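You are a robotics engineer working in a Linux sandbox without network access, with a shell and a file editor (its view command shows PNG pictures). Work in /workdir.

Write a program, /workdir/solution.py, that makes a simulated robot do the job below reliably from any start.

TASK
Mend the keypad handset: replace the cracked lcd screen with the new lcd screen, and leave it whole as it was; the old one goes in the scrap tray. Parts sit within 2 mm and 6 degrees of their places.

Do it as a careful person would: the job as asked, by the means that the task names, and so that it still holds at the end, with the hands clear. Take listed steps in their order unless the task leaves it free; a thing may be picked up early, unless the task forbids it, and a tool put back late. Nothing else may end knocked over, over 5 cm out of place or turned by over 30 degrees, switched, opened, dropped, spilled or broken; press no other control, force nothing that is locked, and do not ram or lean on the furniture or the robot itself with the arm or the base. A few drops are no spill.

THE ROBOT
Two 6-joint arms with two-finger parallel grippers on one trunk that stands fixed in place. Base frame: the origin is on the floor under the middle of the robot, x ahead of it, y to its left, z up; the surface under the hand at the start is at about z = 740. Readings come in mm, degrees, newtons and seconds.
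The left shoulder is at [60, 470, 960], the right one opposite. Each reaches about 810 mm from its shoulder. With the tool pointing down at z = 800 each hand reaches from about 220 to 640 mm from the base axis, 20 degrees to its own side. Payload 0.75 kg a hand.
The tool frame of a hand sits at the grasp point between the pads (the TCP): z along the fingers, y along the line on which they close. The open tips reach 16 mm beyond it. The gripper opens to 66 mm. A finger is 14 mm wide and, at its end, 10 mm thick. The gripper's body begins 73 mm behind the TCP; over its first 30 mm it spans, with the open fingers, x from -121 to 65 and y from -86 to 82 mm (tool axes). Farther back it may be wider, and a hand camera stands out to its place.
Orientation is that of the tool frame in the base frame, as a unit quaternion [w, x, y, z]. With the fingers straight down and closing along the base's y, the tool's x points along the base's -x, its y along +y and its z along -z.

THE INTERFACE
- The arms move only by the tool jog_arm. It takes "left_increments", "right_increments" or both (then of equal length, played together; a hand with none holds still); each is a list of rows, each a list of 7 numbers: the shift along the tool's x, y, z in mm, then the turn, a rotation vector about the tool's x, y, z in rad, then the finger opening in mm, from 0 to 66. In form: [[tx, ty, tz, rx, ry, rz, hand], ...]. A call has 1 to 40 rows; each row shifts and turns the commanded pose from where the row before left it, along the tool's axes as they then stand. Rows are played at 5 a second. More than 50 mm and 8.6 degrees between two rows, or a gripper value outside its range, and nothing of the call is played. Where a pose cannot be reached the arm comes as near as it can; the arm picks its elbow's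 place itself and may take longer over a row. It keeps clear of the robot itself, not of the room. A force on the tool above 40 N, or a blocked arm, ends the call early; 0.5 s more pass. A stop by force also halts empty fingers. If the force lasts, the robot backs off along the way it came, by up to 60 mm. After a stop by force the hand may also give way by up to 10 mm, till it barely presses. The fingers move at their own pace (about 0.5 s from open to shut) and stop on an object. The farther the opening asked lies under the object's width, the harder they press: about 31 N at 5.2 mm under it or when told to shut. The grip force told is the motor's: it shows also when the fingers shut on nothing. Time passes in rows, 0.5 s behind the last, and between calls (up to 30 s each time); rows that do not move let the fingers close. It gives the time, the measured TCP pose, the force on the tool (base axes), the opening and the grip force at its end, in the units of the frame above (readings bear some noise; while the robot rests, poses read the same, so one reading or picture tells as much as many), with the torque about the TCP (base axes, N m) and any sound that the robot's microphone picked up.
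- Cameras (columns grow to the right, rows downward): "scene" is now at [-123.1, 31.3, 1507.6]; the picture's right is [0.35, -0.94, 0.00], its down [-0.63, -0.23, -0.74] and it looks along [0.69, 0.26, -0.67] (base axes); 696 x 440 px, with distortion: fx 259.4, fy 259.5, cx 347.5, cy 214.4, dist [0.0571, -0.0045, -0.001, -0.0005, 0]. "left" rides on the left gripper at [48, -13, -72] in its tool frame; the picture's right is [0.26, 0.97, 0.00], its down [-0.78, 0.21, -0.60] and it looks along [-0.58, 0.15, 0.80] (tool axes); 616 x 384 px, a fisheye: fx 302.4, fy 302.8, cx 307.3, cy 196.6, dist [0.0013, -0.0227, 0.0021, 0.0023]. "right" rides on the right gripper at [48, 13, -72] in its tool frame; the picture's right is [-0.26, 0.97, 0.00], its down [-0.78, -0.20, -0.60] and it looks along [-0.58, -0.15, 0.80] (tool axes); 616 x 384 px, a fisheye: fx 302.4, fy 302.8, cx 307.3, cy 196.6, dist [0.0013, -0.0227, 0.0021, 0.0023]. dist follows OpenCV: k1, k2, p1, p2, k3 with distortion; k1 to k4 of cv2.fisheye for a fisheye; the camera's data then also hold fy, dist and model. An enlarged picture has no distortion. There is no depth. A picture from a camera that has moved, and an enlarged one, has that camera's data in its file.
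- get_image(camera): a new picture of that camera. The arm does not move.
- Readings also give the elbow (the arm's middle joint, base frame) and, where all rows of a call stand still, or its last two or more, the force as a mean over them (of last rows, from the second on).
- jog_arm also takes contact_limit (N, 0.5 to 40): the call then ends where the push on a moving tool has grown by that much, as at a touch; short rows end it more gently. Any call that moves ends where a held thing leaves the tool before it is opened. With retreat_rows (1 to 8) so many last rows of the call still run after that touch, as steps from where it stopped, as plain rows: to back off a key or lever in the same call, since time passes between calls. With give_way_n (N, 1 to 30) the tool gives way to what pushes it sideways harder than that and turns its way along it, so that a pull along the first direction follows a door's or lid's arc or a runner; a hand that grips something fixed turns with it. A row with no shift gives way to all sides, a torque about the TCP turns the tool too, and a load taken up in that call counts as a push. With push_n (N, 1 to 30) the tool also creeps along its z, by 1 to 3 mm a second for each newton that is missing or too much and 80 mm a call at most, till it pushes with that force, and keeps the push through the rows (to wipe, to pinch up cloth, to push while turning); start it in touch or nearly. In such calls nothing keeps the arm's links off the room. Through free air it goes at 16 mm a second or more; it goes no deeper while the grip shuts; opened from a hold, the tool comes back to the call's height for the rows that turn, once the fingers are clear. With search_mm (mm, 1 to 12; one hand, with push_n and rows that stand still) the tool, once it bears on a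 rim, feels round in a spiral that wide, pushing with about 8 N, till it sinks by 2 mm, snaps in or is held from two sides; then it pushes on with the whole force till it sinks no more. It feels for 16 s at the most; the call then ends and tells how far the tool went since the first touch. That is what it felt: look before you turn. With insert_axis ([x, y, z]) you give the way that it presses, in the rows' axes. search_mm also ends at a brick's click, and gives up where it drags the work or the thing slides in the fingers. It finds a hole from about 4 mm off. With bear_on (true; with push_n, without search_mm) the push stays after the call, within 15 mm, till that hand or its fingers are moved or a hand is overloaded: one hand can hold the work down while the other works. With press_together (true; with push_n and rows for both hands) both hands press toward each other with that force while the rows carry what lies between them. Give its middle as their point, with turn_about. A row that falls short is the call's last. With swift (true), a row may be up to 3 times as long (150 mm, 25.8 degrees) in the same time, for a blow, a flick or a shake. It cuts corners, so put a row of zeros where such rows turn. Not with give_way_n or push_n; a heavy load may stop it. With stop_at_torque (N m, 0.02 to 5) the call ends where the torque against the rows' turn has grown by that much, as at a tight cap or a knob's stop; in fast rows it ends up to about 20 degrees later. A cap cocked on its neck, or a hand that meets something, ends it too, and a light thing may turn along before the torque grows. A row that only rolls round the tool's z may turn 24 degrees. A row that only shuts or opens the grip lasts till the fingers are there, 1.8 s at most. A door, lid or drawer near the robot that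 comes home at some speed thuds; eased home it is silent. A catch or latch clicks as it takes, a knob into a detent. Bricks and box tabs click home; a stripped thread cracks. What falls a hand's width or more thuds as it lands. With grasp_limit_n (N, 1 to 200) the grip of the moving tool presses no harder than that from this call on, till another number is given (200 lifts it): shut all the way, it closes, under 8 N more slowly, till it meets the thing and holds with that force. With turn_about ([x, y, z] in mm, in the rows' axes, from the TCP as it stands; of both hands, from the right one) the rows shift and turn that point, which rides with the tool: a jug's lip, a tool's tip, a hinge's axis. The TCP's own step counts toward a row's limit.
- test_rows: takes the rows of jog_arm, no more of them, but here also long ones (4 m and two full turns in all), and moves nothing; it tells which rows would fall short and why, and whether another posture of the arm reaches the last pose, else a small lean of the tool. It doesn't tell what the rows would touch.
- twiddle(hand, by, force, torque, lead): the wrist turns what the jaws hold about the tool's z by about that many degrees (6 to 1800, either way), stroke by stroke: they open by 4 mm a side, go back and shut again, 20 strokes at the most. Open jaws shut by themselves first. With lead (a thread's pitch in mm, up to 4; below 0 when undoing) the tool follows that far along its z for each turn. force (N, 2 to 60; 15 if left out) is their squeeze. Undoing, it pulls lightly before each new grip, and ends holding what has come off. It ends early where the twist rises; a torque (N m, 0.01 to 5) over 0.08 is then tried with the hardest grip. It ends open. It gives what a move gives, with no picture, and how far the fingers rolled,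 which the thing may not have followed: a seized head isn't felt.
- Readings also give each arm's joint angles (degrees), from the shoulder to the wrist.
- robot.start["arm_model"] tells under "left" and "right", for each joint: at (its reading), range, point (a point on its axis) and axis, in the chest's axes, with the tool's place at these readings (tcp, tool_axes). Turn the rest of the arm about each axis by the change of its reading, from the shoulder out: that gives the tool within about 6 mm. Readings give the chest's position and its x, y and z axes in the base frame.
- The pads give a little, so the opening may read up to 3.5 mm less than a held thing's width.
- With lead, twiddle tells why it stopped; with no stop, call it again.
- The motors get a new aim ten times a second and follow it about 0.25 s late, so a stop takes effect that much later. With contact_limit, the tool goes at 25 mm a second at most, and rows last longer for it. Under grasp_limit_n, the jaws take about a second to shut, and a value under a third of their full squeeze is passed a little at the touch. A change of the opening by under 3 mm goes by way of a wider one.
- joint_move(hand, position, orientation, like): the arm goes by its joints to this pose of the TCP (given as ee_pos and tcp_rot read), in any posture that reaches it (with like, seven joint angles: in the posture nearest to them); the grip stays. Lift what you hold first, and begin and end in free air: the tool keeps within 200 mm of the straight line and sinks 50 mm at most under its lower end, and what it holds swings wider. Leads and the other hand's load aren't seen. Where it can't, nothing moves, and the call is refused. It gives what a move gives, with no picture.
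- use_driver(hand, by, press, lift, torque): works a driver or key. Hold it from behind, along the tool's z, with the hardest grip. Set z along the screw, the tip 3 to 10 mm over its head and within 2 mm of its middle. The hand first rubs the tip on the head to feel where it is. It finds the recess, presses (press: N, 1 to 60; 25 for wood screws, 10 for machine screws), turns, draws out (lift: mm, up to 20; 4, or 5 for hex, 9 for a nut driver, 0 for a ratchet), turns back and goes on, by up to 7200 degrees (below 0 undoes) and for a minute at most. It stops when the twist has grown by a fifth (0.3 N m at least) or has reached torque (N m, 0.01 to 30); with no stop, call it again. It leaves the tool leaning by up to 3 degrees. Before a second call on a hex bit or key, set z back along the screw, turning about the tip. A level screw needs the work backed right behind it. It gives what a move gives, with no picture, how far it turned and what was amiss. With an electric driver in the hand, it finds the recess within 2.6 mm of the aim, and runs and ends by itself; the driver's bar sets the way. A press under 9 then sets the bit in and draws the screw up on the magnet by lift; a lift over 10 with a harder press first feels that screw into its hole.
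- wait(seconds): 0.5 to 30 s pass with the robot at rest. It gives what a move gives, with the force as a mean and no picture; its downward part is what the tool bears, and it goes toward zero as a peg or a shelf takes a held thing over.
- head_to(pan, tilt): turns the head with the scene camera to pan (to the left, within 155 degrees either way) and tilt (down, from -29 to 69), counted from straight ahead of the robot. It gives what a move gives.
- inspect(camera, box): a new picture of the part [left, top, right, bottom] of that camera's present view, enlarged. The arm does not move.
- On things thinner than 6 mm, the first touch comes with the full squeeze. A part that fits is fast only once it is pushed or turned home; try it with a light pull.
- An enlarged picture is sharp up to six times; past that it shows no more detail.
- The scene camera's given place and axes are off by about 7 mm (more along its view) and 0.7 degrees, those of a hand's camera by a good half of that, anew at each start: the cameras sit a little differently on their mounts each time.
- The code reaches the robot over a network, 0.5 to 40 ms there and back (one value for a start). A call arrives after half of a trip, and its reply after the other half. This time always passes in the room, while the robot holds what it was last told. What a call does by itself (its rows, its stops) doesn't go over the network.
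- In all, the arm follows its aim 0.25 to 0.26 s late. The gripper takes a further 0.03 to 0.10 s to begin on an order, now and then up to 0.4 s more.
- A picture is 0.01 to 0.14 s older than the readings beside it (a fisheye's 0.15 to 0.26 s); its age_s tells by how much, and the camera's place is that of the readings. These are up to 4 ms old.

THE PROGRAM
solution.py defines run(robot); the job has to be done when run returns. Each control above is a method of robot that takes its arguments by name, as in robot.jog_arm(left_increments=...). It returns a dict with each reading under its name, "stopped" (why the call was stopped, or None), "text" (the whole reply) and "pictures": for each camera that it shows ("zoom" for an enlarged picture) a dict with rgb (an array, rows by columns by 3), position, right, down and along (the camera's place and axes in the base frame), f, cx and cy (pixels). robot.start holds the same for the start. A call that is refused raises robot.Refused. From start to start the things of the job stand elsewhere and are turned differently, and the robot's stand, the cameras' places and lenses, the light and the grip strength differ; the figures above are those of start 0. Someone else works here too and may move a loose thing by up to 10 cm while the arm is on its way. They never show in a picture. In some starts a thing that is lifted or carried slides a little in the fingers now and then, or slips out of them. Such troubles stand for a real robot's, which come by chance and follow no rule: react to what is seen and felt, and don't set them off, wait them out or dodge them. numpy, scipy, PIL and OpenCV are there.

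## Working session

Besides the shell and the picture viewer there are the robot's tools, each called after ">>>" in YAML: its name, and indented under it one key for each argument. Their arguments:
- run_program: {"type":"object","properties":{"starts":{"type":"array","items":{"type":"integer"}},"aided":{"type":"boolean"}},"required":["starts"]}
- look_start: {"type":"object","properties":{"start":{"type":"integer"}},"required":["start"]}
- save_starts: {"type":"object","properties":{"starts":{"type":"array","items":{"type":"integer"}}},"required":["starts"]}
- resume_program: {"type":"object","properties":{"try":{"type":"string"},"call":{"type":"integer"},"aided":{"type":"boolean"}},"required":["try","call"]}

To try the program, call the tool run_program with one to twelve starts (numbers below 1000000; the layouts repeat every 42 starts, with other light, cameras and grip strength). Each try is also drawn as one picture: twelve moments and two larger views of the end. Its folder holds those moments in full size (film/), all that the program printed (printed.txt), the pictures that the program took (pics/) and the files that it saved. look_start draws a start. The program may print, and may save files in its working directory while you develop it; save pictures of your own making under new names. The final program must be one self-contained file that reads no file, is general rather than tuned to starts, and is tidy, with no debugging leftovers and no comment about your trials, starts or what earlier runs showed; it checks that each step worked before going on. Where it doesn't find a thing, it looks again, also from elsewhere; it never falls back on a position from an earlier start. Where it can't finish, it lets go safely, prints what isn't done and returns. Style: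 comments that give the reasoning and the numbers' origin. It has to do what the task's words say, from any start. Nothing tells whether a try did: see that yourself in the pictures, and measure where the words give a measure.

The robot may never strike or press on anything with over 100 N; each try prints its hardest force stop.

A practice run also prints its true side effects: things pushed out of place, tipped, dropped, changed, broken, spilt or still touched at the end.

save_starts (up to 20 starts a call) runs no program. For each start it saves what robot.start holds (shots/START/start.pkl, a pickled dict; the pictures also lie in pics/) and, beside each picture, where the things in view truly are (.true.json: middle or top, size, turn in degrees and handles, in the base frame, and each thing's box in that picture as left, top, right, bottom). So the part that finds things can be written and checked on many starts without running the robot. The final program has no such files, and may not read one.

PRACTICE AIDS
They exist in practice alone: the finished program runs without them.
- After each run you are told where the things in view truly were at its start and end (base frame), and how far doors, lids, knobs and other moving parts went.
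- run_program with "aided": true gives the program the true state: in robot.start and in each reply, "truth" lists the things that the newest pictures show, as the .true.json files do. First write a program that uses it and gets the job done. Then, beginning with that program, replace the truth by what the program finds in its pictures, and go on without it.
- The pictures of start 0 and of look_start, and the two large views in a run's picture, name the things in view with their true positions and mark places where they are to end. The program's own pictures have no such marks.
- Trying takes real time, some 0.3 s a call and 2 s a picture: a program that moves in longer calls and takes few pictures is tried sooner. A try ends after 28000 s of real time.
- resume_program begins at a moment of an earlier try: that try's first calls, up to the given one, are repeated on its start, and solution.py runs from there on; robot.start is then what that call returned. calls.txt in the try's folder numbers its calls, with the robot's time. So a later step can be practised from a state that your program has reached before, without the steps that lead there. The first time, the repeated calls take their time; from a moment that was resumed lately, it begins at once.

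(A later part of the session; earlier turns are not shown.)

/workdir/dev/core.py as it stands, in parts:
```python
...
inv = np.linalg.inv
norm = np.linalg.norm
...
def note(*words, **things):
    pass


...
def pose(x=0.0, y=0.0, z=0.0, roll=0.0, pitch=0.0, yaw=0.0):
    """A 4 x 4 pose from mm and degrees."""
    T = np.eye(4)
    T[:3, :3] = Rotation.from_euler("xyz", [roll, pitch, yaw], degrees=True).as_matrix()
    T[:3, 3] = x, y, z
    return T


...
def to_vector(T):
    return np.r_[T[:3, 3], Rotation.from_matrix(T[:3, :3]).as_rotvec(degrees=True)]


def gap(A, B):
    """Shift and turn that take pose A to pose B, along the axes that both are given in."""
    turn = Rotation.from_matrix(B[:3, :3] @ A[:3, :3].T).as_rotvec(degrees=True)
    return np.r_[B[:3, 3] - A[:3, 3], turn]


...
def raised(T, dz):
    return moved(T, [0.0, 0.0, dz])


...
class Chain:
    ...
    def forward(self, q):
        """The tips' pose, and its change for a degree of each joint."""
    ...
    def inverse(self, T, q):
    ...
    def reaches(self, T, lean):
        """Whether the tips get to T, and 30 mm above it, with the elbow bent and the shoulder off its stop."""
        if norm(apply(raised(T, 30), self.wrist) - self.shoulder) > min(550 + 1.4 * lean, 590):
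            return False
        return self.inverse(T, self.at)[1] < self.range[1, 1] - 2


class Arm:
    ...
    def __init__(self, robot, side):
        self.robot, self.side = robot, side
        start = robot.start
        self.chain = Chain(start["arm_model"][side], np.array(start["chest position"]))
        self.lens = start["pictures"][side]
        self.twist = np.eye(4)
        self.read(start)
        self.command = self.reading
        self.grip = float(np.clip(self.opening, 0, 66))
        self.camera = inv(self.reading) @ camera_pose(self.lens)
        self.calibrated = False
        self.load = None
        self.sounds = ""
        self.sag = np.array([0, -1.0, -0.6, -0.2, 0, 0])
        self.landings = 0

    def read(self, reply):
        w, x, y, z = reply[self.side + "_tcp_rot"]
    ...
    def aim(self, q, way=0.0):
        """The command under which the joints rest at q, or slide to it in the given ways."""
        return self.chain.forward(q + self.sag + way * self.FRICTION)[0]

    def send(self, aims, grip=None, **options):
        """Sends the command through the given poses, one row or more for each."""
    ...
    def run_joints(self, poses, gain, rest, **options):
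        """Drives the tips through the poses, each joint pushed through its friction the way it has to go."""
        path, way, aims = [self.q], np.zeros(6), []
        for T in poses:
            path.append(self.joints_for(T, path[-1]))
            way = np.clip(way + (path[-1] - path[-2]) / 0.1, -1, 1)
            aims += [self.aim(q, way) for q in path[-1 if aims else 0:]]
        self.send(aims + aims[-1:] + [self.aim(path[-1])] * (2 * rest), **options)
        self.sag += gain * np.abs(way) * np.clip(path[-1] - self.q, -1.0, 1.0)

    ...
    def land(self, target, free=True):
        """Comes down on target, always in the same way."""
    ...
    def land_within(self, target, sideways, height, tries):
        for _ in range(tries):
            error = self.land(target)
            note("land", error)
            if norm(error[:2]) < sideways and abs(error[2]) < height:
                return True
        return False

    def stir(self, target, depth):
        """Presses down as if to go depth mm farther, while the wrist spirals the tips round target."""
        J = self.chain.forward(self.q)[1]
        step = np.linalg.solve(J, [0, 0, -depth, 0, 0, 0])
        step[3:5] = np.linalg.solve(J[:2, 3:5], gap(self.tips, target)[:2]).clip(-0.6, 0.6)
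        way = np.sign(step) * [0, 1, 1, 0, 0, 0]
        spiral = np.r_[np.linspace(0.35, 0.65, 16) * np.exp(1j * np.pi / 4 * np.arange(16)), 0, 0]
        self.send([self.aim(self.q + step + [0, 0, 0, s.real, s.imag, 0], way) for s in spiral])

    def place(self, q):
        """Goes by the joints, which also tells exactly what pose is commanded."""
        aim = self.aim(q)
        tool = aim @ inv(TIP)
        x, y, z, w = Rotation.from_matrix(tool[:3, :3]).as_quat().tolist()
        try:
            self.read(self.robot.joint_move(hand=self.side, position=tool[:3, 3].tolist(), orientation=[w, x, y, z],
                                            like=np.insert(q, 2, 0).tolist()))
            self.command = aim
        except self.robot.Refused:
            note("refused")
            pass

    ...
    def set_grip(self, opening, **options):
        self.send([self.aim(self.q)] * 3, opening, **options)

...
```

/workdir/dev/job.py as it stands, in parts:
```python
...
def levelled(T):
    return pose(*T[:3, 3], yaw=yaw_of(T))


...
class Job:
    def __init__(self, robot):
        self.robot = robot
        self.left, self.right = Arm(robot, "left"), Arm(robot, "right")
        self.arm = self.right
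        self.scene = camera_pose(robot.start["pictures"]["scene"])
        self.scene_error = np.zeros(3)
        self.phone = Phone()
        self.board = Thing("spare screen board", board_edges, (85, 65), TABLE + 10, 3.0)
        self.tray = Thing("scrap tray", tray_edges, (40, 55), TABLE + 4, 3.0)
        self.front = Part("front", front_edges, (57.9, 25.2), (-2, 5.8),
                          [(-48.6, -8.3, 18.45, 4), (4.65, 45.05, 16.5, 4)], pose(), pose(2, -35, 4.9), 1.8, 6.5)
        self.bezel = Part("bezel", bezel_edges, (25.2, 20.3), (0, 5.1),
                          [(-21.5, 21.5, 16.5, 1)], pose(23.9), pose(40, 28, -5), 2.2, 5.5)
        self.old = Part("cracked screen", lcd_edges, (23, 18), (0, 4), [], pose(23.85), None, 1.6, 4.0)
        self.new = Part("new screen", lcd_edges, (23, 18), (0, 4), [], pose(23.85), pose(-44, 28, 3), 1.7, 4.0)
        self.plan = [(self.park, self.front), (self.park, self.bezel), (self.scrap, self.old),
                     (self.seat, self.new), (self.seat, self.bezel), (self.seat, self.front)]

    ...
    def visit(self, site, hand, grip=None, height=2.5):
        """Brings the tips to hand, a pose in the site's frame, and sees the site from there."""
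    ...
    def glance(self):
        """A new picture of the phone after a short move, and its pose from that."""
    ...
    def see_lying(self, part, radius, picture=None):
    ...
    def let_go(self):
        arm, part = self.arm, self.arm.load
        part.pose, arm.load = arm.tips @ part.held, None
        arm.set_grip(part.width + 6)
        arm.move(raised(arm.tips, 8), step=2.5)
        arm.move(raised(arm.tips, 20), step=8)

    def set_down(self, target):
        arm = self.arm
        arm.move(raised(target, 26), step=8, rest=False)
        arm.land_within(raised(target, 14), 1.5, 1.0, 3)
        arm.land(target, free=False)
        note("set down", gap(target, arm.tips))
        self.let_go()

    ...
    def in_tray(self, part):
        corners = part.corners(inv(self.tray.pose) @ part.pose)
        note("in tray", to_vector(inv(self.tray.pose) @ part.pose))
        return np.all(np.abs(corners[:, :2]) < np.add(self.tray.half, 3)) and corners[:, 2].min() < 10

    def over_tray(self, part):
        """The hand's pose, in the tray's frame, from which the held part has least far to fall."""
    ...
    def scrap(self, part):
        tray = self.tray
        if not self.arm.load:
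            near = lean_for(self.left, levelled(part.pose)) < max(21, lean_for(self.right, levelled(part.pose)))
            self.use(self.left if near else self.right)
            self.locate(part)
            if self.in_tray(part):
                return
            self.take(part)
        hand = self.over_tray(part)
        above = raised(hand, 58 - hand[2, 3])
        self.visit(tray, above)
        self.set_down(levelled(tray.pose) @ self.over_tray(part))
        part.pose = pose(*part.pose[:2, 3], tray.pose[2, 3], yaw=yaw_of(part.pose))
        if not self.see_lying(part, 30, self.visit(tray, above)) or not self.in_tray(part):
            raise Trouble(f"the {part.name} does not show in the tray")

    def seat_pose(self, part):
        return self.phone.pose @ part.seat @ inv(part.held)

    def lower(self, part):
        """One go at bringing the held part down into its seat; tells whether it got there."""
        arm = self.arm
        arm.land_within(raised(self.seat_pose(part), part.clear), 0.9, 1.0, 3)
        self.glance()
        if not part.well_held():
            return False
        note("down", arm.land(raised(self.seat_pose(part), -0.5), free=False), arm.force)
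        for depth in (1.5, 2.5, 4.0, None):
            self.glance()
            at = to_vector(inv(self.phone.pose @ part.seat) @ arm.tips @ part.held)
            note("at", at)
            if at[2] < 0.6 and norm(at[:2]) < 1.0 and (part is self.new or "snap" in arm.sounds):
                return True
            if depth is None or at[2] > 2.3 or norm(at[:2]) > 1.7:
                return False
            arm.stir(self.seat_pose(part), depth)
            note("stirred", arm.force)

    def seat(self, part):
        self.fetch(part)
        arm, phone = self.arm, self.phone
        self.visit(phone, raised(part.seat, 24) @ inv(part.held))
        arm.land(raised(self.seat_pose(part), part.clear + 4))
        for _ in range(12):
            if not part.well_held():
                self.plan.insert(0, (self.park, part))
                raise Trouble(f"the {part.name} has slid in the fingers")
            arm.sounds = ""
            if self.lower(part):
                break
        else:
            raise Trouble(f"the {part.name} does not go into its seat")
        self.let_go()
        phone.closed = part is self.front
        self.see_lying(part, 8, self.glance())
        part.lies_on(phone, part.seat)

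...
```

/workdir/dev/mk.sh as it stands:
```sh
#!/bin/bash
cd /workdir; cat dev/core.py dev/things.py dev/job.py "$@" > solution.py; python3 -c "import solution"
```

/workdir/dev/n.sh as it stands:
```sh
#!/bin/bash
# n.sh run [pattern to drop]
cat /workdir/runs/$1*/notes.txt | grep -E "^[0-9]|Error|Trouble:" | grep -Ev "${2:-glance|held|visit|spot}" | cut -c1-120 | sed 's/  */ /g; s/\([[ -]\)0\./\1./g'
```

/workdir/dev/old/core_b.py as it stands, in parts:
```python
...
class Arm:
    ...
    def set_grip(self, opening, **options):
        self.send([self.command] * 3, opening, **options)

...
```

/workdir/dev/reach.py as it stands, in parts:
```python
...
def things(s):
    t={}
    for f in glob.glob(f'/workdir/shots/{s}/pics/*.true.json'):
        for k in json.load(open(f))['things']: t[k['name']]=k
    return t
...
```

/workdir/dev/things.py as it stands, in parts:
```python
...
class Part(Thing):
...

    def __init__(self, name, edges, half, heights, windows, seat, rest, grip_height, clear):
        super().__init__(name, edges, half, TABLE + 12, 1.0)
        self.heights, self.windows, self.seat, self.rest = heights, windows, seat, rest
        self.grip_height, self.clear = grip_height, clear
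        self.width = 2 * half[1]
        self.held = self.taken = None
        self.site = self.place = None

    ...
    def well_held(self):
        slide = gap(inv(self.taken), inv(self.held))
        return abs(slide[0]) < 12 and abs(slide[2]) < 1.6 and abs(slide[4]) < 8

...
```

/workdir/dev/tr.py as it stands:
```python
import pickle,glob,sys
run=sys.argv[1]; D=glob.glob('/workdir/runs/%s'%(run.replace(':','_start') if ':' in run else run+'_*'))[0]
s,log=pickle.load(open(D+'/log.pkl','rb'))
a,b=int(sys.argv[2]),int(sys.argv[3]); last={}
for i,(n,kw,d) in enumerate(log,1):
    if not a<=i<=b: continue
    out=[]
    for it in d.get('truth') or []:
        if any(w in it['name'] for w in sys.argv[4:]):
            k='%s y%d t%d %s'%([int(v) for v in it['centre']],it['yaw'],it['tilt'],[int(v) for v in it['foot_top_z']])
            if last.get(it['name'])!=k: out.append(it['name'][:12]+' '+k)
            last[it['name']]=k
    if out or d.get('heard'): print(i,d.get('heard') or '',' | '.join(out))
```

>>> run_program:
  starts: [0,8,16]
  aided: true

```text
start 0: the program ran to its end; ended at 397 s after 211 calls; force stops 0; side effects: none; picture: runs/027_start0/film.png
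truly, at the start (base frame, mm): new lcd screen middle [358.0, -122.0, 755.0], turned -104.0 degrees; keypad middle [387.0, 0.0, 774.0], turned -90.0 degrees; phone front middle [415.0, 0.0, 772.0], turned -90.0 degrees; cracked lcd screen middle [439.0, 0.0, 772.0], turned -90.0 degrees; scrap top [416.0, 205.0, 744.0], turned -59.0 degrees; spare screen board middle [394.0, -160.0, 750.0], turned -104.0 degrees; scrap tray middle [416.0, 205.0, 751.0], turned -59.0 degrees; phone holder middle [415.0, 0.0, 753.0], turned -90.0 degrees; keypad phone leaflet middle [668.0, 77.0, 873.0], turned -74.0 degrees; replacement screen middle [355.0, -483.0, 754.0], turned -90.0 degrees
truly, at the end (base frame, mm): new lcd screen middle [439.0, 0.0, 772.0], turned -90.0 degrees; keypad phone middle [415.0, 0.0, 767.0], turned -90.0 degrees; keypad middle [387.0, 0.0, 774.0], turned -90.0 degrees; screen bezel middle [439.0, 0.0, 773.0], turned -89.0 degrees; phone front middle [415.0, 0.0, 772.0], turned -90.0 degrees; cracked lcd screen middle [419.0, 203.0, 746.0], turned -127.0 degrees; scrap top [416.0, 205.0, 744.0], turned -59.0 degrees; replacement screen middle [355.0, -483.0, 754.0], turned -90.0 degrees; scrap tray middle [416.0, 205.0, 751.0], turned -59.0 degrees; spare screen board middle [394.0, -160.0, 750.0], turned -104.0 degrees; purple phone middle [355.0, -575.0, 757.0], turned -90.0 degrees; pressure plate middle [515.0, -483.0, 757.0], turned -90.0 degrees; phone board middle [435.0, -575.0, 746.0], turned -90.0 degrees; folded blue t-shirt middle [455.0, 596.0, 769.0], turned -89.0 degrees; folded blue t-shirt middle [461.0, 588.0, 749.0], turned -91.0 degrees; foam pad middle [515.0, -575.0, 755.0], turned -90.0 degrees
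calls 211 downs 6 stirs 7 lands 15 []

start 8: the program ran to its end; ended at 504 s after 265 calls; force stops 0; side effects: none; picture: runs/027_start8/film.png
truly, at the start (base frame, mm): new lcd screen middle [472.0, -186.0, 755.0], turned -84.0 degrees; keypad phone middle [465.0, -50.0, 767.0], turned -90.0 degrees; keypad middle [437.0, -50.0, 774.0], turned -90.0 degrees; phone front middle [465.0, -50.0, 772.0], turned -90.0 degrees; cracked lcd screen middle [489.0, -50.0, 772.0], turned -90.0 degrees; scrap top [480.0, 140.0, 744.0], turned -66.0 degrees; scrap tray middle [480.0, 140.0, 751.0], turned -66.0 degrees; phone holder middle [465.0, -50.0, 753.0], turned -90.0 degrees; spare screen board middle [519.0, -209.0, 750.0], turned -84.0 degrees; replacement screen middle [405.0, -533.0, 754.0], turned -90.0 degrees
truly, at the end (base frame, mm): new lcd screen middle [489.0, -50.0, 772.0], turned -90.0 degrees; keypad phone middle [465.0, -50.0, 767.0], turned -90.0 degrees; keypad middle [437.0, -50.0, 774.0], turned -90.0 degrees; screen bezel middle [489.0, -50.0, 773.0], turned -90.0 degrees; phone front middle [465.0, -50.0, 772.0], turned -90.0 degrees; cracked lcd screen middle [476.0, 136.0, 746.0], turned -29.0 degrees; scrap top [480.0, 140.0, 744.0], turned -66.0 degrees; replacement screen middle [405.0, -533.0, 754.0], turned -90.0 degrees; spare screen board middle [519.0, -209.0, 750.0], turned -84.0 degrees; scrap tray middle [480.0, 140.0, 751.0], turned -66.0 degrees; folded blue t-shirt middle [505.0, 546.0, 769.0], turned -89.0 degrees; folded blue t-shirt middle [511.0, 538.0, 749.0], turned -91.0 degrees; purple phone middle [405.0, -625.0, 757.0], turned -90.0 degrees; phone holder middle [465.0, -50.0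, 753.0], turned -90.0 degrees; pressure plate middle [565.0, -533.0, 757.0], turned -90.0 degrees; phone board middle [485.0, -625.0, 746.0], turned -90.0 degrees
calls 265 downs 5 stirs 5 lands 32 ['110   TROUBLE the right arm was stopped: out of reach', '180   TROUBLE the right arm was stopped: stopped in row 9 (right hand): the held thing lef']

start 16: the program ran to its end; ended at 568 s after 324 calls; force stops 0; side effects: kp board is still touched; picture: runs/027_start16/film.png
truly, at the start (base frame, mm): new lcd screen middle [320.0, -89.0, 755.0], turned -106.0 degrees; keypad middle [387.0, 50.0, 774.0], turned -90.0 degrees; phone front middle [415.0, 50.0, 772.0], turned -90.0 degrees; cracked lcd screen middle [439.0, 50.0, 772.0], turned -90.0 degrees; scrap top [375.0, 229.0, 744.0], turned -85.0 degrees; spare screen board middle [354.0, -128.0, 750.0], turned -106.0 degrees; scrap tray middle [375.0, 229.0, 751.0], turned -85.0 degrees; phone holder middle [415.0, 50.0, 753.0], turned -90.0 degrees
truly, at the end (base frame, mm): new lcd screen middle [439.0, 50.0, 772.0], turned -90.0 degrees; keypad phone middle [415.0, 50.0, 767.0], turned -90.0 degrees; keypad middle [387.0, 50.0, 774.0], turned -90.0 degrees; screen bezel middle [416.0, -42.0, 742.0], turned -104.0 degrees; phone front middle [362.0, -151.0, 757.0], turned -104.0 degrees; cracked lcd screen middle [376.0, 230.0, 746.0], turned -126.0 degrees; scrap top [375.0, 228.0, 744.0], turned -85.0 degrees; phone holder middle [415.0, 50.0, 753.0], turned -90.0 degrees; spare screen board middle [369.0, -118.0, 750.0], turned -104.0 degrees; scrap tray middle [375.0, 228.0, 751.0], turned -85.0 degrees; keypad phone leaflet middle [703.0, 55.0, 873.0], turned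 -99.0 degrees; replacement screen middle [355.0, -433.0, 754.0], turned -90.0 degrees; pressure plate middle [515.0, -433.0, 757.0], turned -90.0 degrees; folded blue t-shirt middle [455.0, 646.0, 769.0], turned -89.0 degrees; folded blue t-shirt middle [461.0, 638.0, 749.0], turned -91.0 degrees
64, in take
    raise Trouble(f"the fingers do not get down beside the {part.name}")
<run_path>.Trouble: the fingers do not get down beside the bezel

calls 324 downs 9 stirs 0 lands 29 ['61   TROUBLE the fingers did not get hold of the bezel', '216   TROUBLE the bezel has slid in the fingers', '220   TROUBLE the right arm was stopped: stopped in row 8 (right hand): the held thing lef', '255   TROUBLE the fingers do not get down beside the bezel', '288   TROUBLE the fingers do not get down beside the bezel', '324   TROUBLE the fingers do not get down beside the bezel']
```

```bash
cd /workdir && dev/n.sh 027_start16 "spot|glance| land " | awk '$1>=42 && $1<=84 || $1>=170 && $1<=232' | cut -c1-110; python3 dev/tr.py 027:16 170 226 bezel "spare" | cut -c1-130
```

```text
42 set down [.00 .44 .46 .02 -.02 .15]
46 k12 lying front 66/92+0 [-63.92 -209.09 -14.93 .30 .47 -14.70]
46 parked [1.57 -34.30 4.31 -.16 .68 .10]
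46 ===== park bezel
49 k13 visit phone holder 61/70+127 [418.09 51.73 772.24 -.01 .09 -1.10]
57 beside [-.14 .20 .91 .12 -.21 -.08]
59 beside [-.40 -.07 .20 .07 .02 -.23]
61 gripped [1.49 1.65 3.33 .28 -.30 .05] .0
61 TROUBLE the fingers did not get hold of the bezel
64 ===== park bezel
66 k17 visit phone holder 62/68+120 [417.74 51.51 772.33 .01 .08 -1.09]
72 beside [-1.05 .30 -1.41 -.04 -.16 .07]
74 beside [-.35 .34 -.90 .26 .15 -.13]
76 beside [.00 .21 -.46 -.07 .13 -.08]
77 >> heard: pop
78 gripped [.82 .23 1.81 .11 -.10 -.13] 39.7
83 k22 held bezel 62/67+0 [-.48 .34 .75 .03 -.14 -.13]
83 k22 visit spare screen board 12/12+0 [356.97 -123.71 753.84 .05 -.06 -15.73]
171 k45 lying bezel 48/67+0 [-11.67 -157.89 -24.49 .76 -.61 -14.49]
171 beside [-.81 .80 .75 -.29 .08 .10]
173 k46 lying bezel 47/67+0 [-11.60 -157.98 -24.34 .78 -.59 -14.44]
173 beside [.67 -.48 .10 .09 -.07 .08]
175 gripped [1.04 -.57 .73 -.26 -.21 .00] 39.4
180 k47 held bezel 62/67+0 [.90 -.79 .32 .09 -.14 -.01]
180 k47 visit phone holder 46/56+127 [418.26 51.34 772.23 .13 -.09 -1.07]
183 k48 held bezel 60/67+0 [-.04 -.04 .04 -.06 .00 .06]
184 down [1.42 1.19 3.67 .35 -.31 .06] [-9.20 -18.10 3.20]
185 k49 held bezel 62/67+0 [-.15 .03 .05 -.08 1.23 .01]
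185 at [1.49 1.30 3.03 .29 .96 .08]
187 k50 held bezel 57/67+0 [-.02 -.03 -.00 .08 .03 -.06]
188 down [1.16 1.72 3.25 .21 -.30 -.33] [-11.00 -18.50 4.20]
189 k51 held bezel 59/67+0 [-.14 .01 .07 -.06 2.20 .06]
189 at [1.14 1.55 2.68 .12 1.65 -.26]
192 k52 held bezel 56/67+0 [.02 -.02 -.04 .06 .11 -.04]
193 down [.47 1.57 3.62 .29 -.37 -.02] [-8.70 -17.90 5.30]
194 k53 held bezel 57/67+0 [-.07 .04 .02 -.07 1.00 -.06]
194 at [.68 1.66 2.97 .06 .47 -.11]
196 k54 held bezel 57/67+0 [.08 -.01 -.01 -.04 .02 .05]
197 down [1.51 .97 4.32 .49 -.35 .12] [-9.20 -17.50 4.30]
198 k55 held bezel 59/67+0 [-.10 -.02 .02 .03 .41 -.08]
198 at [2.68 1.72 3.24 .52 .02 .07]
200 k56 held bezel 56/67+0 [-.07 .01 .04 .01 .06 .04]
201 down [1.31 1.51 3.96 .47 -.51 .10] [-4.40 -8.40 4.20]
202 k57 held bezel 55/67+0 [.10 -.01 -.05 -.00 -.01 -.06]
202 at [-.55 1.57 3.41 .65 -.26 -.13]
204 k58 held bezel 58/67+0 [-.03 .01 -.01 .02 .05 .01]
205 down [.72 1.22 3.77 .35 -.25 .17] [-8.20 -17.30 4.70]
206 k59 held bezel 59/67+0 [-.00 -.02 -.03 .02 .04 -.02]
206 at [2.10 1.65 3.35 .38 -.14 .23]
208 k60 held bezel 56/67+0 [-.02 .05 .01 -.13 .02 .00]
209 down [1.66 1.16 3.60 .58 -.27 -.08] [-9.40 -16.90 4.60]
210 k61 held bezel 56/67+0 [-.09 -.03 .04 .08 .06 .01]
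210 at [-.20 1.00 3.45 .54 -.22 -.04]
212 k62 held bezel 53/67+0 [.07 -.04 -.03 -.00 -.03 -.02]
213 down [1.25 1.47 3.68 .23 -.28 .12] [-7.90 -17.00 4.60]
214 k63 held bezel 60/67+0 [-.01 .00 -.03 .02 .30 -.03]
214 at [-.35 1.64 3.31 .44 .05 .11]
216 k64 held bezel 53/67+0 [-.07 -.07 -1.70 -.67 2.27 -.10]
216 TROUBLE the bezel has slid in the fingers
218 ===== park bezel
220 >> stopped in row 8 (right hand): the held thing left the tool; the commanded pose is now the measured one
220 TROUBLE the right arm was stopped: stopped in row 8 (right hand): the held thing left the tool; the comman
223 ===== park bezel
225 k65 lying bezel 55/67+0 [-12.61 -93.16 -20.86 .34 -.96 -2.70]
227 k66 lying bezel 57/67+0 [-13.96 -92.70 -21.64 .29 1.09 -2.81]
230 k67 lying bezel 61/67+0 [-8.57 -96.14 -30.47 .21 -.25 -2.59]
170  screen bezel [399, -110, 747] y-106 t0 [745, 750] | spare screen [354, -128, 750] y-106 t0 [740, 760]
175  screen bezel [399, -111, 748] y-106 t0 [745, 750]
176  screen bezel [399, -111, 758] y-106 t0 [755, 760]
177  screen bezel [400, -111, 770] y-106 t0 [768, 773]
178  screen bezel [400, -111, 795] y-106 t0 [792, 797]
179  screen bezel [440, 48, 795] y-90 t1 [792, 797]
181  screen bezel [439, 48, 781] y-90 t1 [778, 784]
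182  screen bezel [440, 49, 779] y-90 t0 [776, 781]
184  screen bezel [441, 51, 776] y-90 t1 [773, 779]
186  screen bezel [439, 50, 779] y-90 t0 [776, 781]
188  screen bezel [443, 52, 775] y-90 t2 [772, 779]
190  screen bezel [442, 51, 779] y-90 t0 [776, 781]
191  screen bezel [442, 50, 778] y-90 t1 [775, 780]
193  screen bezel [442, 52, 776] y-90 t1 [773, 779]
195  screen bezel [441, 50, 779] y-90 t0 [776, 781]
197  screen bezel [444, 52, 776] y-90 t1 [774, 779]
199  screen bezel [441, 50, 779] y-90 t0 [776, 782]
201  screen bezel [442, 51, 776] y-90 t1 [774, 779]
203  screen bezel [443, 50, 778] y-90 t0 [776, 780]
205  screen bezel [443, 52, 776] y-90 t0 [774, 779]
207  screen bezel [441, 50, 779] y-90 t0 [776, 781]
209  screen bezel [443, 51, 776] y-90 t0 [774, 779]
211  screen bezel [443, 50, 778] y-90 t0 [776, 780]
213  screen bezel [442, 52, 776] y-90 t0 [774, 779]
215  screen bezel [442, 50, 777] y-90 t3 [773, 781]
217  screen bezel [440, 47, 790] y-90 t4 [785, 795]
218  screen bezel [441, 47, 793] y-90 t4 [788, 797]
219  screen bezel [441, 49, 799] y-89 t4 [794, 803]
220  screen bezel [412, -48, 742] y-93 t0 [740, 745]
```

```bash
cd /workdir && for s in 0 8; do echo == $s; dev/n.sh 027_start$s "spot|glance| land |held|visit|lying|stirred" | grep -E "=====|down|at |TROUBLE|>>|beside|tray" | awk '/beside/{n++;last=$0;next} {if(n){print "  ",n"x",last;n=0} print}' | cut -c1-100; done
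```

```text
== 0
16 ===== park front
   2x 27 beside [-.16 -.26 .12 -.09 .12 -.10]
30 >> heard: pop
36 set down [.33 .60 .64 .17 -.36 -.10]
40 ===== park bezel
   3x 53 beside [-.58 -.01 .25 -.01 -.10 .11]
55 >> heard: pop
63 set down [1.03 -.06 .57 .08 .11 -.09]
67 ===== scrap cracked screen
78 in tray [-80.20 -200.77 24.44 .00 .00 -30.64]
   2x 86 beside [-.15 -.32 -.42 -.23 -.01 -.08]
90 over tray 3 0 10
93 over tray 3 0 10
96 set down [.87 -.27 -.24 -.26 -.43 .05]
101 in tray [1.30 -3.02 1.41 -1.45 -1.48 -67.02]
101 ===== seat new screen
   1x 112 beside [.02 .17 .37 .04 .04 .16]
123 down [.91 .79 1.83 .14 .08 .30] [-6.00 -7.90 2.20]
124 at [.77 .87 1.63 .11 -.04 .32]
126 at [-.29 -.12 .84 -.13 -1.89 .46]
128 at [-.74 .07 .04 -.14 .03 .62]
132 ===== seat bezel
   2x 142 beside [-.08 -.17 -.28 -.38 -.04 .36]
153 down [.76 1.27 4.46 .21 -.30 .20] [-7.80 -11.90 3.60]
154 at [.97 1.23 3.80 .02 -.27 .14]
157 down [-.02 .59 1.60 .06 -.03 .28] [-10.20 -14.10 3.00]
158 at [-.35 .70 1.52 .15 -.08 .18]
160 at [-.60 .38 .02 -.13 -.39 .38]
162 at [-.58 .32 .09 -.32 -.42 .37]
164 at [-.49 .41 -.02 -.41 -.48 .43]
167 down [-.53 .54 1.91 .06 -.32 .27] [-9.90 -13.80 4.00]
168 at [-.55 .72 1.58 -.04 -.37 .38]
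169 >> heard: snap
170 at [-.80 .18 .10 -.42 -.29 .54]
174 ===== seat front
   3x 186 beside [.83 .01 .27 .13 -.09 -.12]
197 down [.43 .61 2.93 -.10 -.30 -.16] [-8.60 -12.60 4.20]
198 at [.30 .67 2.56 1.09 .04 -.04]
201 down [.38 .62 2.59 -.10 -.11 -.01] [-9.10 -12.00 3.30]
202 at [.14 .64 2.18 .03 .07 .21]
203 >> heard: snap
204 at [-.03 -.03 -.02 -.53 .12 .06]
== 8
16 ===== park front
   4x 33 beside [.48 .10 -.01 .04 -.08 .19]
36 >> heard: pop
42 set down [-.12 -1.63 .07 .17 -.18 -.06]
46 ===== park bezel
   4x 61 beside [.47 .01 -.49 -.15 -.21 -.16]
62 >> heard: pop
70 set down [.63 .28 .33 .06 .06 -.19]
74 ===== scrap cracked screen
77 in tray [-58.66 -176.80 25.49 -.00 -.00 -22.49]
   1x 86 beside [-.66 -.19 -.35 .14 .20 .07]
90 over tray 3 8 40
101 over tray 10 8 44
106 set down [-.17 -1.70 -1.77 -.20 .09 -.04]
110 >> right hand out of reach, approached as far as the arm can: row 3 (row 3: joint 2 at its end (
110 TROUBLE the right arm was stopped: out of reach
113 ===== scrap cracked screen
122 k28 meet scrap tray 25/33+0 [480.01 136.29 739.20 .14 3.94 23.03]
124 in tray [-9.27 2.19 3.66 -.71 -3.24 35.84]
124 ===== seat new screen
   3x 139 beside [-.53 -.02 -.50 -.08 -.01 .04]
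152 down [-.26 .22 1.02 .21 -.43 .08] [-12.00 -10.40 2.20]
153 at [-.17 .32 .39 .25 -.42 .13]
157 ===== seat bezel
   2x 167 beside [.59 -.36 .49 -.17 .16 -.19]
178 down [1.02 .87 2.24 .41 -.18 .04] [-12.40 -12.20 3.30]
179 at [.45 .92 1.39 .17 .04 -.13]
180 >> heard: snap
183 ===== seat bezel
   4x 202 beside [-.97 -.24 .32 -.04 -.01 -.08]
204 >> heard: pop
214 down [.57 -.03 1.77 .09 .01 -.12] [-11.40 -10.30 2.10]
215 at [.65 .25 1.45 .31 -.55 .08]
217 at [.16 .34 -.43 .31 -.12 .13]
219 at [.25 .24 -.46 .17 -.07 .25]
221 at [.37 .40 -.54 .09 -.08 .27]
226 down [.53 .30 1.90 -.15 -.08 -.03] [-11.50 -10.90 2.80]
227 at [.61 .32 1.31 .06 -.35 .18]
228 >> heard: snap
229 at [-.23 .06 -.21 -.08 -.01 .19]
233 ===== seat front
   2x 243 beside [-.67 -.04 .32 -.04 -.04 .05]
255 down [.35 .22 2.87 -.06 -.12 -.00] [-9.90 -10.00 3.80]
256 at [.52 -.02 2.20 .25 -.22 -.09]
257 >> heard: snap
258 at [-.05 .01 .00 .02 .02 -.03]
```

```bash
cd /workdir && python3 - <<'E'
s=open('dev/core.py').read()
a=s.index('    def stir(self'); b=s.index('    def place(self')
s=s[:a]+'''    def stir(self, target, depth, size=1.0):
        """Presses down as if to go depth mm farther, while the wrist spirals the tips round target."""
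        J = self.chain.forward(self.q)[1]
        step = np.array([0, 1.0, 0.9, 0, 0, 0]) * depth / -J[2, 1]
        step[3:5] = np.linalg.solve(J[:2, 3:5], gap(self.tips, target)[:2]).clip(-0.7, 0.7)
        self.way = np.array([0, 1.0, 0, 0, 0, 0])
        spiral = size * np.r_[np.linspace(0.35, 0.6, 16) * np.exp(1j * np.pi / 4 * np.arange(16)), 0, 0]
        self.send([self.aim(self.q + step + [0, 0, 0, s.real, s.imag, 0], self.way) for s in spiral])

    def ease(self):
        """Takes the pressure off without pulling back."""
        self.send([self.aim(self.q, 0.6 * self.way)] * 2)

'''+s[b:]
s=s.replace("        self.send([self.aim(self.q)] * 3, opening, **options)","        self.send([self.command] * 3, opening, **options)")
s=s.replace("""        self.send(aims + aims[-1:] + [self.aim(path[-1])] * (2 * rest), **options)
""","""        self.way = way * (0.3 if rest else 1.0)
        self.send(aims + aims[-1:] + [self.aim(path[-1], self.way)] * (2 * rest), **options)
""")
s=s.replace("        self.landings = 0\n\n    def read","        self.way = np.zeros(6)\n        self.landings = 0\n\n    def read")
s=s.replace("return self.inverse(T, self.at)[1] < self.range[1, 1] - 2","return self.inverse(T, self.at)[1] < self.range[1, 1] - 2.5")
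open('dev/core.py','w').write(s)

s=open('dev/job.py').read()
a=s.index('    def lower(self'); b=s.index('    def seat(self')
s=s[:a]+'''    def lower(self, part):
        """One go at bringing the held part down into its seat; tells whether it got there."""
        arm = self.arm
        arm.land_within(raised(self.seat_pose(part), part.rim + 2.5), 0.9, 1.0, 3)
        self.glance()
        if not part.well_held():
            return False
        note("down", arm.land(raised(self.seat_pose(part), part.rim - 1.2), free=False), arm.force)
        pushes = [6, 11, 17]
        for _ in range(8):
            self.glance()
            at = to_vector(inv(self.phone.pose @ part.seat) @ arm.tips @ part.held)
            note("at", at)
            home = at[2] < 0.6 and norm(at[:2]) < 1.2
            if home and (part is self.new or "snap" in arm.sounds):
                return True
            if norm(at[:2]) > 2.2 or not pushes or not part.well_held():
                return False
            if home:
                arm.stir(arm.tips, pushes.pop(0), 0.5)
            else:
                arm.stir(self.seat_pose(part), 1.5)
            note("stirred", arm.force)
        return False

'''+s[b:]
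s=s.replace("arm.land(raised(self.seat_pose(part), part.clear + 4))","arm.land(raised(self.seat_pose(part), part.rim + 6))")
s=s.replace("pose(2, -35, 4.9), 1.8, 6.5)","pose(2, -35, 4.9), 1.8, 3.5)").replace("pose(40, 28, -5), 2.2, 5.5)","pose(40, 28, -5), 2.0, 3.8)").replace("None, 1.6, 4.0)","None, 1.6, 1.6)").replace("1.7, 4.0)","1.7, 1.6)")
s=s.replace("""        arm.set_grip(part.width + 6)
""","""        arm.ease()
        arm.set_grip(part.width + 6)
""")
s=s.replace("""        part.pose, arm.load = arm.tips @ part.held, None
        arm.ease()
""","""        arm.ease()
        part.pose, arm.load = arm.tips @ part.held, None
""")
s=s.replace("""        above = raised(hand, 58 - hand[2, 3])
        self.visit(tray, above)
        self.set_down(levelled(tray.pose) @ self.over_tray(part))
""","""        self.visit(tray, raised(hand, 58 - hand[2, 3]))
        hand = self.over_tray(part)
        self.set_down(levelled(tray.pose) @ hand)
""")
s=s.replace("""        if not self.see_lying(part, 30, self.visit(tray, above)) or not self.in_tray(part):""","""        picture = self.visit(tray, raised(hand, 58 - hand[2, 3]))
        if not self.see_lying(part, 30, picture) or not self.in_tray(part):""")
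open('dev/job.py','w').write(s)
s=open('dev/things.py').read()
s=s.replace("grip_height, clear","grip_height, rim").replace("self.clear","self.rim")
open('dev/things.py','w').write(s)
E
cat > dev/s.sh <<'E'
#!/bin/bash
# s.sh run : short story of a run
/workdir/dev/n.sh $1 "spot|glance| land |held |visit|lying|stirred|in tray|over tray|set down|parked|lean|meet" | sed -E 's/\[([^ ]+ [^ ]+ [^ ]+) [^]]*\]/[\1]/; s/\] \[.*/]/' | awk '/beside/{n++;last=$3" "$4" "$5;next} {if(n){printf " %dx%s",n,last;n=0} if($2=="=====") printf "\n%s %s %s:",$1,$3,$4; else {$1=""; sub(/>> heard: /,""); printf "%s",$0}} END{print ""}' | cut -c1-${2:-900}
E
chmod +x dev/s.sh; dev/mk.sh dev/hook.py
```

```text
(no output)
```

>>> run_program:
  starts: [16,5]
  aided: true

```text
start 16: the program ran to its end; ended at 743 s after 397 calls; force stops 0; side effects: kp bezel is still touched; picture: runs/028_start16/film.png
truly, at the start (base frame, mm): new lcd screen middle [320.0, -89.0, 755.0], turned -106.0 degrees; keypad middle [387.0, 50.0, 774.0], turned -90.0 degrees; phone front middle [415.0, 50.0, 772.0], turned -90.0 degrees; cracked lcd screen middle [439.0, 50.0, 772.0], turned -90.0 degrees; scrap top [375.0, 229.0, 744.0], turned -85.0 degrees; spare screen board middle [354.0, -128.0, 750.0], turned -106.0 degrees; scrap tray middle [375.0, 229.0, 751.0], turned -85.0 degrees; phone holder middle [415.0, 50.0, 753.0], turned -90.0 degrees
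truly, at the end (base frame, mm): new lcd screen middle [439.0, 50.0, 772.0], turned -90.0 degrees; keypad phone middle [415.0, 50.0, 767.0], turned -90.0 degrees; keypad middle [387.0, 50.0, 774.0], turned -90.0 degrees; screen bezel middle [445.0, 50.0, 777.0], turned -91.0 degrees; phone front middle [344.0, -163.0, 757.0], turned -108.0 degrees; cracked lcd screen middle [375.0, 231.0, 746.0], turned -127.0 degrees; scrap top [375.0, 229.0, 744.0], turned -85.0 degrees; phone holder middle [415.0, 50.0, 753.0], turned -90.0 degrees; scrap tray middle [375.0, 229.0, 751.0], turned -85.0 degrees; spare screen board middle [354.0, -128.0, 750.0], turned -106.0 degrees; keypad phone leaflet middle [703.0, 55.0, 873.0], turned -99.0 degrees; folded blue t-shirt middle [455.0, 646.0, 769.0], turned -89.0 degrees; folded blue t-shirt middle [461.0, 638.0, 749.0], turned -91.0 degrees
"solution.py", line 1090, in seat
    raise Trouble(f"the {part.name} has slid in the fingers")
<run_path>.Trouble: the bezel has slid in the fingers

calls 397 downs 12 stirs 15 lands 43 ['129   TROUBLE the right arm was stopped: stopped in row 6 (right hand): the held thing lef', '208   TROUBLE the bezel has slid in the fingers', '260   TROUBLE the bezel has slid in the fingers', '312   TROUBLE the bezel has slid in the fingers', '318   TROUBLE the right arm was stopped: stopped in row 6 (right hand): the held thing lef', '397   TROUBLE the bezel has slid in the fingers']

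start 5: the program ran to its end; ended at 449 s after 239 calls; force stops 0; side effects: none; picture: runs/028_start5/film.png
truly, at the start (base frame, mm): new lcd screen middle [374.0, -130.0, 755.0], turned -70.0 degrees; keypad phone middle [365.0, 50.0, 767.0], turned -90.0 degrees; keypad middle [337.0, 50.0, 774.0], turned -90.0 degrees; screen bezel middle [389.0, 50.0, 773.0], turned -90.0 degrees; phone front middle [365.0, 50.0, 772.0], turned -90.0 degrees; cracked lcd screen middle [389.0, 50.0, 772.0], turned -90.0 degrees; scrap top [365.0, 198.0, 744.0], turned -130.0 degrees; scrap tray middle [365.0, 198.0, 751.0], turned -130.0 degrees; spare screen board middle [425.0, -141.0, 750.0], turned -70.0 degrees; phone holder middle [365.0, 50.0, 753.0], turned -90.0 degrees; keypad phone leaflet middle [676.0, 100.0, 873.0], turned -85.0 degrees; replacement screen middle [305.0, -433.0, 754.0], turned -90.0 degrees; folded blue t-shirt middle [405.0, 646.0, 769.0], turned -89.0 degrees; folded blue t-shirt middle [411.0, 638.0, 749.0], turned -91.0 degrees; pressure plate middle [465.0, -433.0, 757.0], turned -90.0 degrees
truly, at the end (base frame, mm): new lcd screen middle [389.0, 50.0, 772.0], turned -90.0 degrees; keypad phone middle [365.0, 50.0, 767.0], turned -90.0 degrees; keypad middle [337.0, 50.0, 774.0], turned -90.0 degrees; screen bezel middle [389.0, 50.0, 773.0], turned -90.0 degrees; phone front middle [365.0, 50.0, 772.0], turned -90.0 degrees; cracked lcd screen middle [365.0, 200.0, 746.0], turned -127.0 degrees; scrap top [365.0, 198.0, 744.0], turned -130.0 degrees; replacement screen middle [305.0, -433.0, 754.0], turned -90.0 degrees; scrap tray middle [365.0, 198.0, 751.0], turned -130.0 degrees; pressure plate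 middle [465.0, -433.0, 757.0], turned -90.0 degrees; purple phone middle [305.0, -525.0, 757.0], turned -90.0 degrees; phone board middle [385.0, -525.0, 746.0], turned -90.0 degrees; spare screen board middle [425.0, -141.0, 750.0], turned -70.0 degrees; foam pad middle [465.0, -525.0, 755.0], turned -90.0 degrees; phone holder middle [365.0, 50.0, 753.0], turned -90.0 degrees; bed pad middle [305.0, -617.0, 755.0], turned -90.0 degrees
calls 239 downs 6 stirs 12 lands 20 []
```

```bash
cd /workdir && dev/s.sh 028_start16; dev/s.sh 028_start5
```

```text
16 park front: 3x[-.14 -.10 .24] gripped [.27 .29 -.02] 49.6 pop
43 park bezel: 5x[-.34 -.41 -.72] pop gripped [-.74 .95 -.34] 39.9
74 scrap cracked: 3x[.03 .06 -.10] gripped [.76 -.10 .02] 35.1
112 seat new: 2x[-.72 .30 -.34] gripped [.49 .29 -.10] 34.9
132 seat new: 2x[.38 .39 .27] gripped [.29 .19 -.09] 34.9 down [.04 .02 -.71] at [-.58 .22 -.10]
159 seat bezel: 1x[-.73 -.29 .49] gripped [1.07 .67 -.02] 39.7 down [-.01 -.13 1.16] at [.12 -.22 3.43] at [1.27 1.71 1.99] at [1.96 1.70 1.99] down [-.33 1.54 .44] at [-1.74 1.76 3.45] down [-.92 .02 -.07] at [-2.23 -.10 2.20] down [-.07 .41 .99] at [-.04 .02 3.47] at [2.86 1.71 2.83] down [.24 .44 1.38] at [.45 .27 3.56] at [.82 1.45 2.07] TROUBLE the bezel has slid in the fingers
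210 park bezel:
222 seat bezel: 3x[.26 -.30 -.16] gripped [1.97 1.22 .72] 39.3 down [-.20 -.68 .65] at [-.36 -.43 3.42] at [.32 1.14 2.08] at [.37 .13 1.49] at [2.69 .36 1.36] down [.37 .41 1.89] at [1.51 .18 4.48] at [1.17 .02 3.45] at [-.92 1.01 1.95] TROUBLE the bezel has slid in the fingers
262 park bezel:
273 seat bezel: 4x[.04 .27 -.06] gripped [.41 -.04 .20] 39.6 down [.25 .51 1.30] at [.77 .42 3.85] at [-.29 .90 2.15] at [.86 .42 1.39] at [3.14 .59 1.37] down [.28 .19 -.57] at [1.92 .89 4.25] TROUBLE the bezel has slid in the fingers
314 park bezel:
321 park bezel: 4x[.60 .06 .54] gripped [-.03 .20 -.21] 40.0
351 seat bezel: 8x[.36 -.35 .10] gripped [1.19 .98 .20] 40.0 down [.46 -.99 .66] at [.29 -1.01 3.37] at [1.50 .31 1.94] at [2.03 .53 1.34] at [2.79 .49 1.30] down [1.13 .29 1.94] at [-6.21 -.02 4.42] TROUBLE the bezel has slid in the fingers the bezel has slid in the fingers

16 park front: 1x[-.22 -.26 -.18] gripped [-.16 .37 -.31] 49.2 pop
38 park bezel: 3x[-.57 -.04 -.09] gripped [.06 .37 -.21] 39.6 pop
68 scrap cracked: 1x[-.36 -.27 -.43] gripped [.30 -.24 .09] 35.0
116 seat new: 1x[.24 -.22 .03] gripped [.24 -.48 -.21] 34.8 down [.05 -.20 1.27] at [.08 -.05 1.47] at [.63 .45 .68] at [2.25 .48 .68] down [-.58 -.04 .53] at [-.55 .02 .92] at [-.65 .35 .07]
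155 seat bezel: 3x[-.97 -.11 -.13] gripped [1.11 .52 .23] 39.5 down [.12 .80 .61] at [-.32 1.06 3.68] at [1.56 1.88 2.33] down [-.40 -.38 .80] at [-.52 -.38 3.47] at [.81 1.31 2.40] at [.71 .66 2.49] at [.78 .04 1.88] at [6.17 .23 1.05] down [-.38 -.10 .45] at [-1.07 .22 2.70] at [-1.14 .56 1.11] snap at [-.88 .36 .13] pop
207 seat front: 1x[-.05 -.18 -.41] gripped [1.00 .10 .41] 49.3 down [-1.10 1.07 2.22] at [-1.18 1.10 4.74] snap at [-1.95 .70 1.67] snap at [-.62 .05 .06]
```

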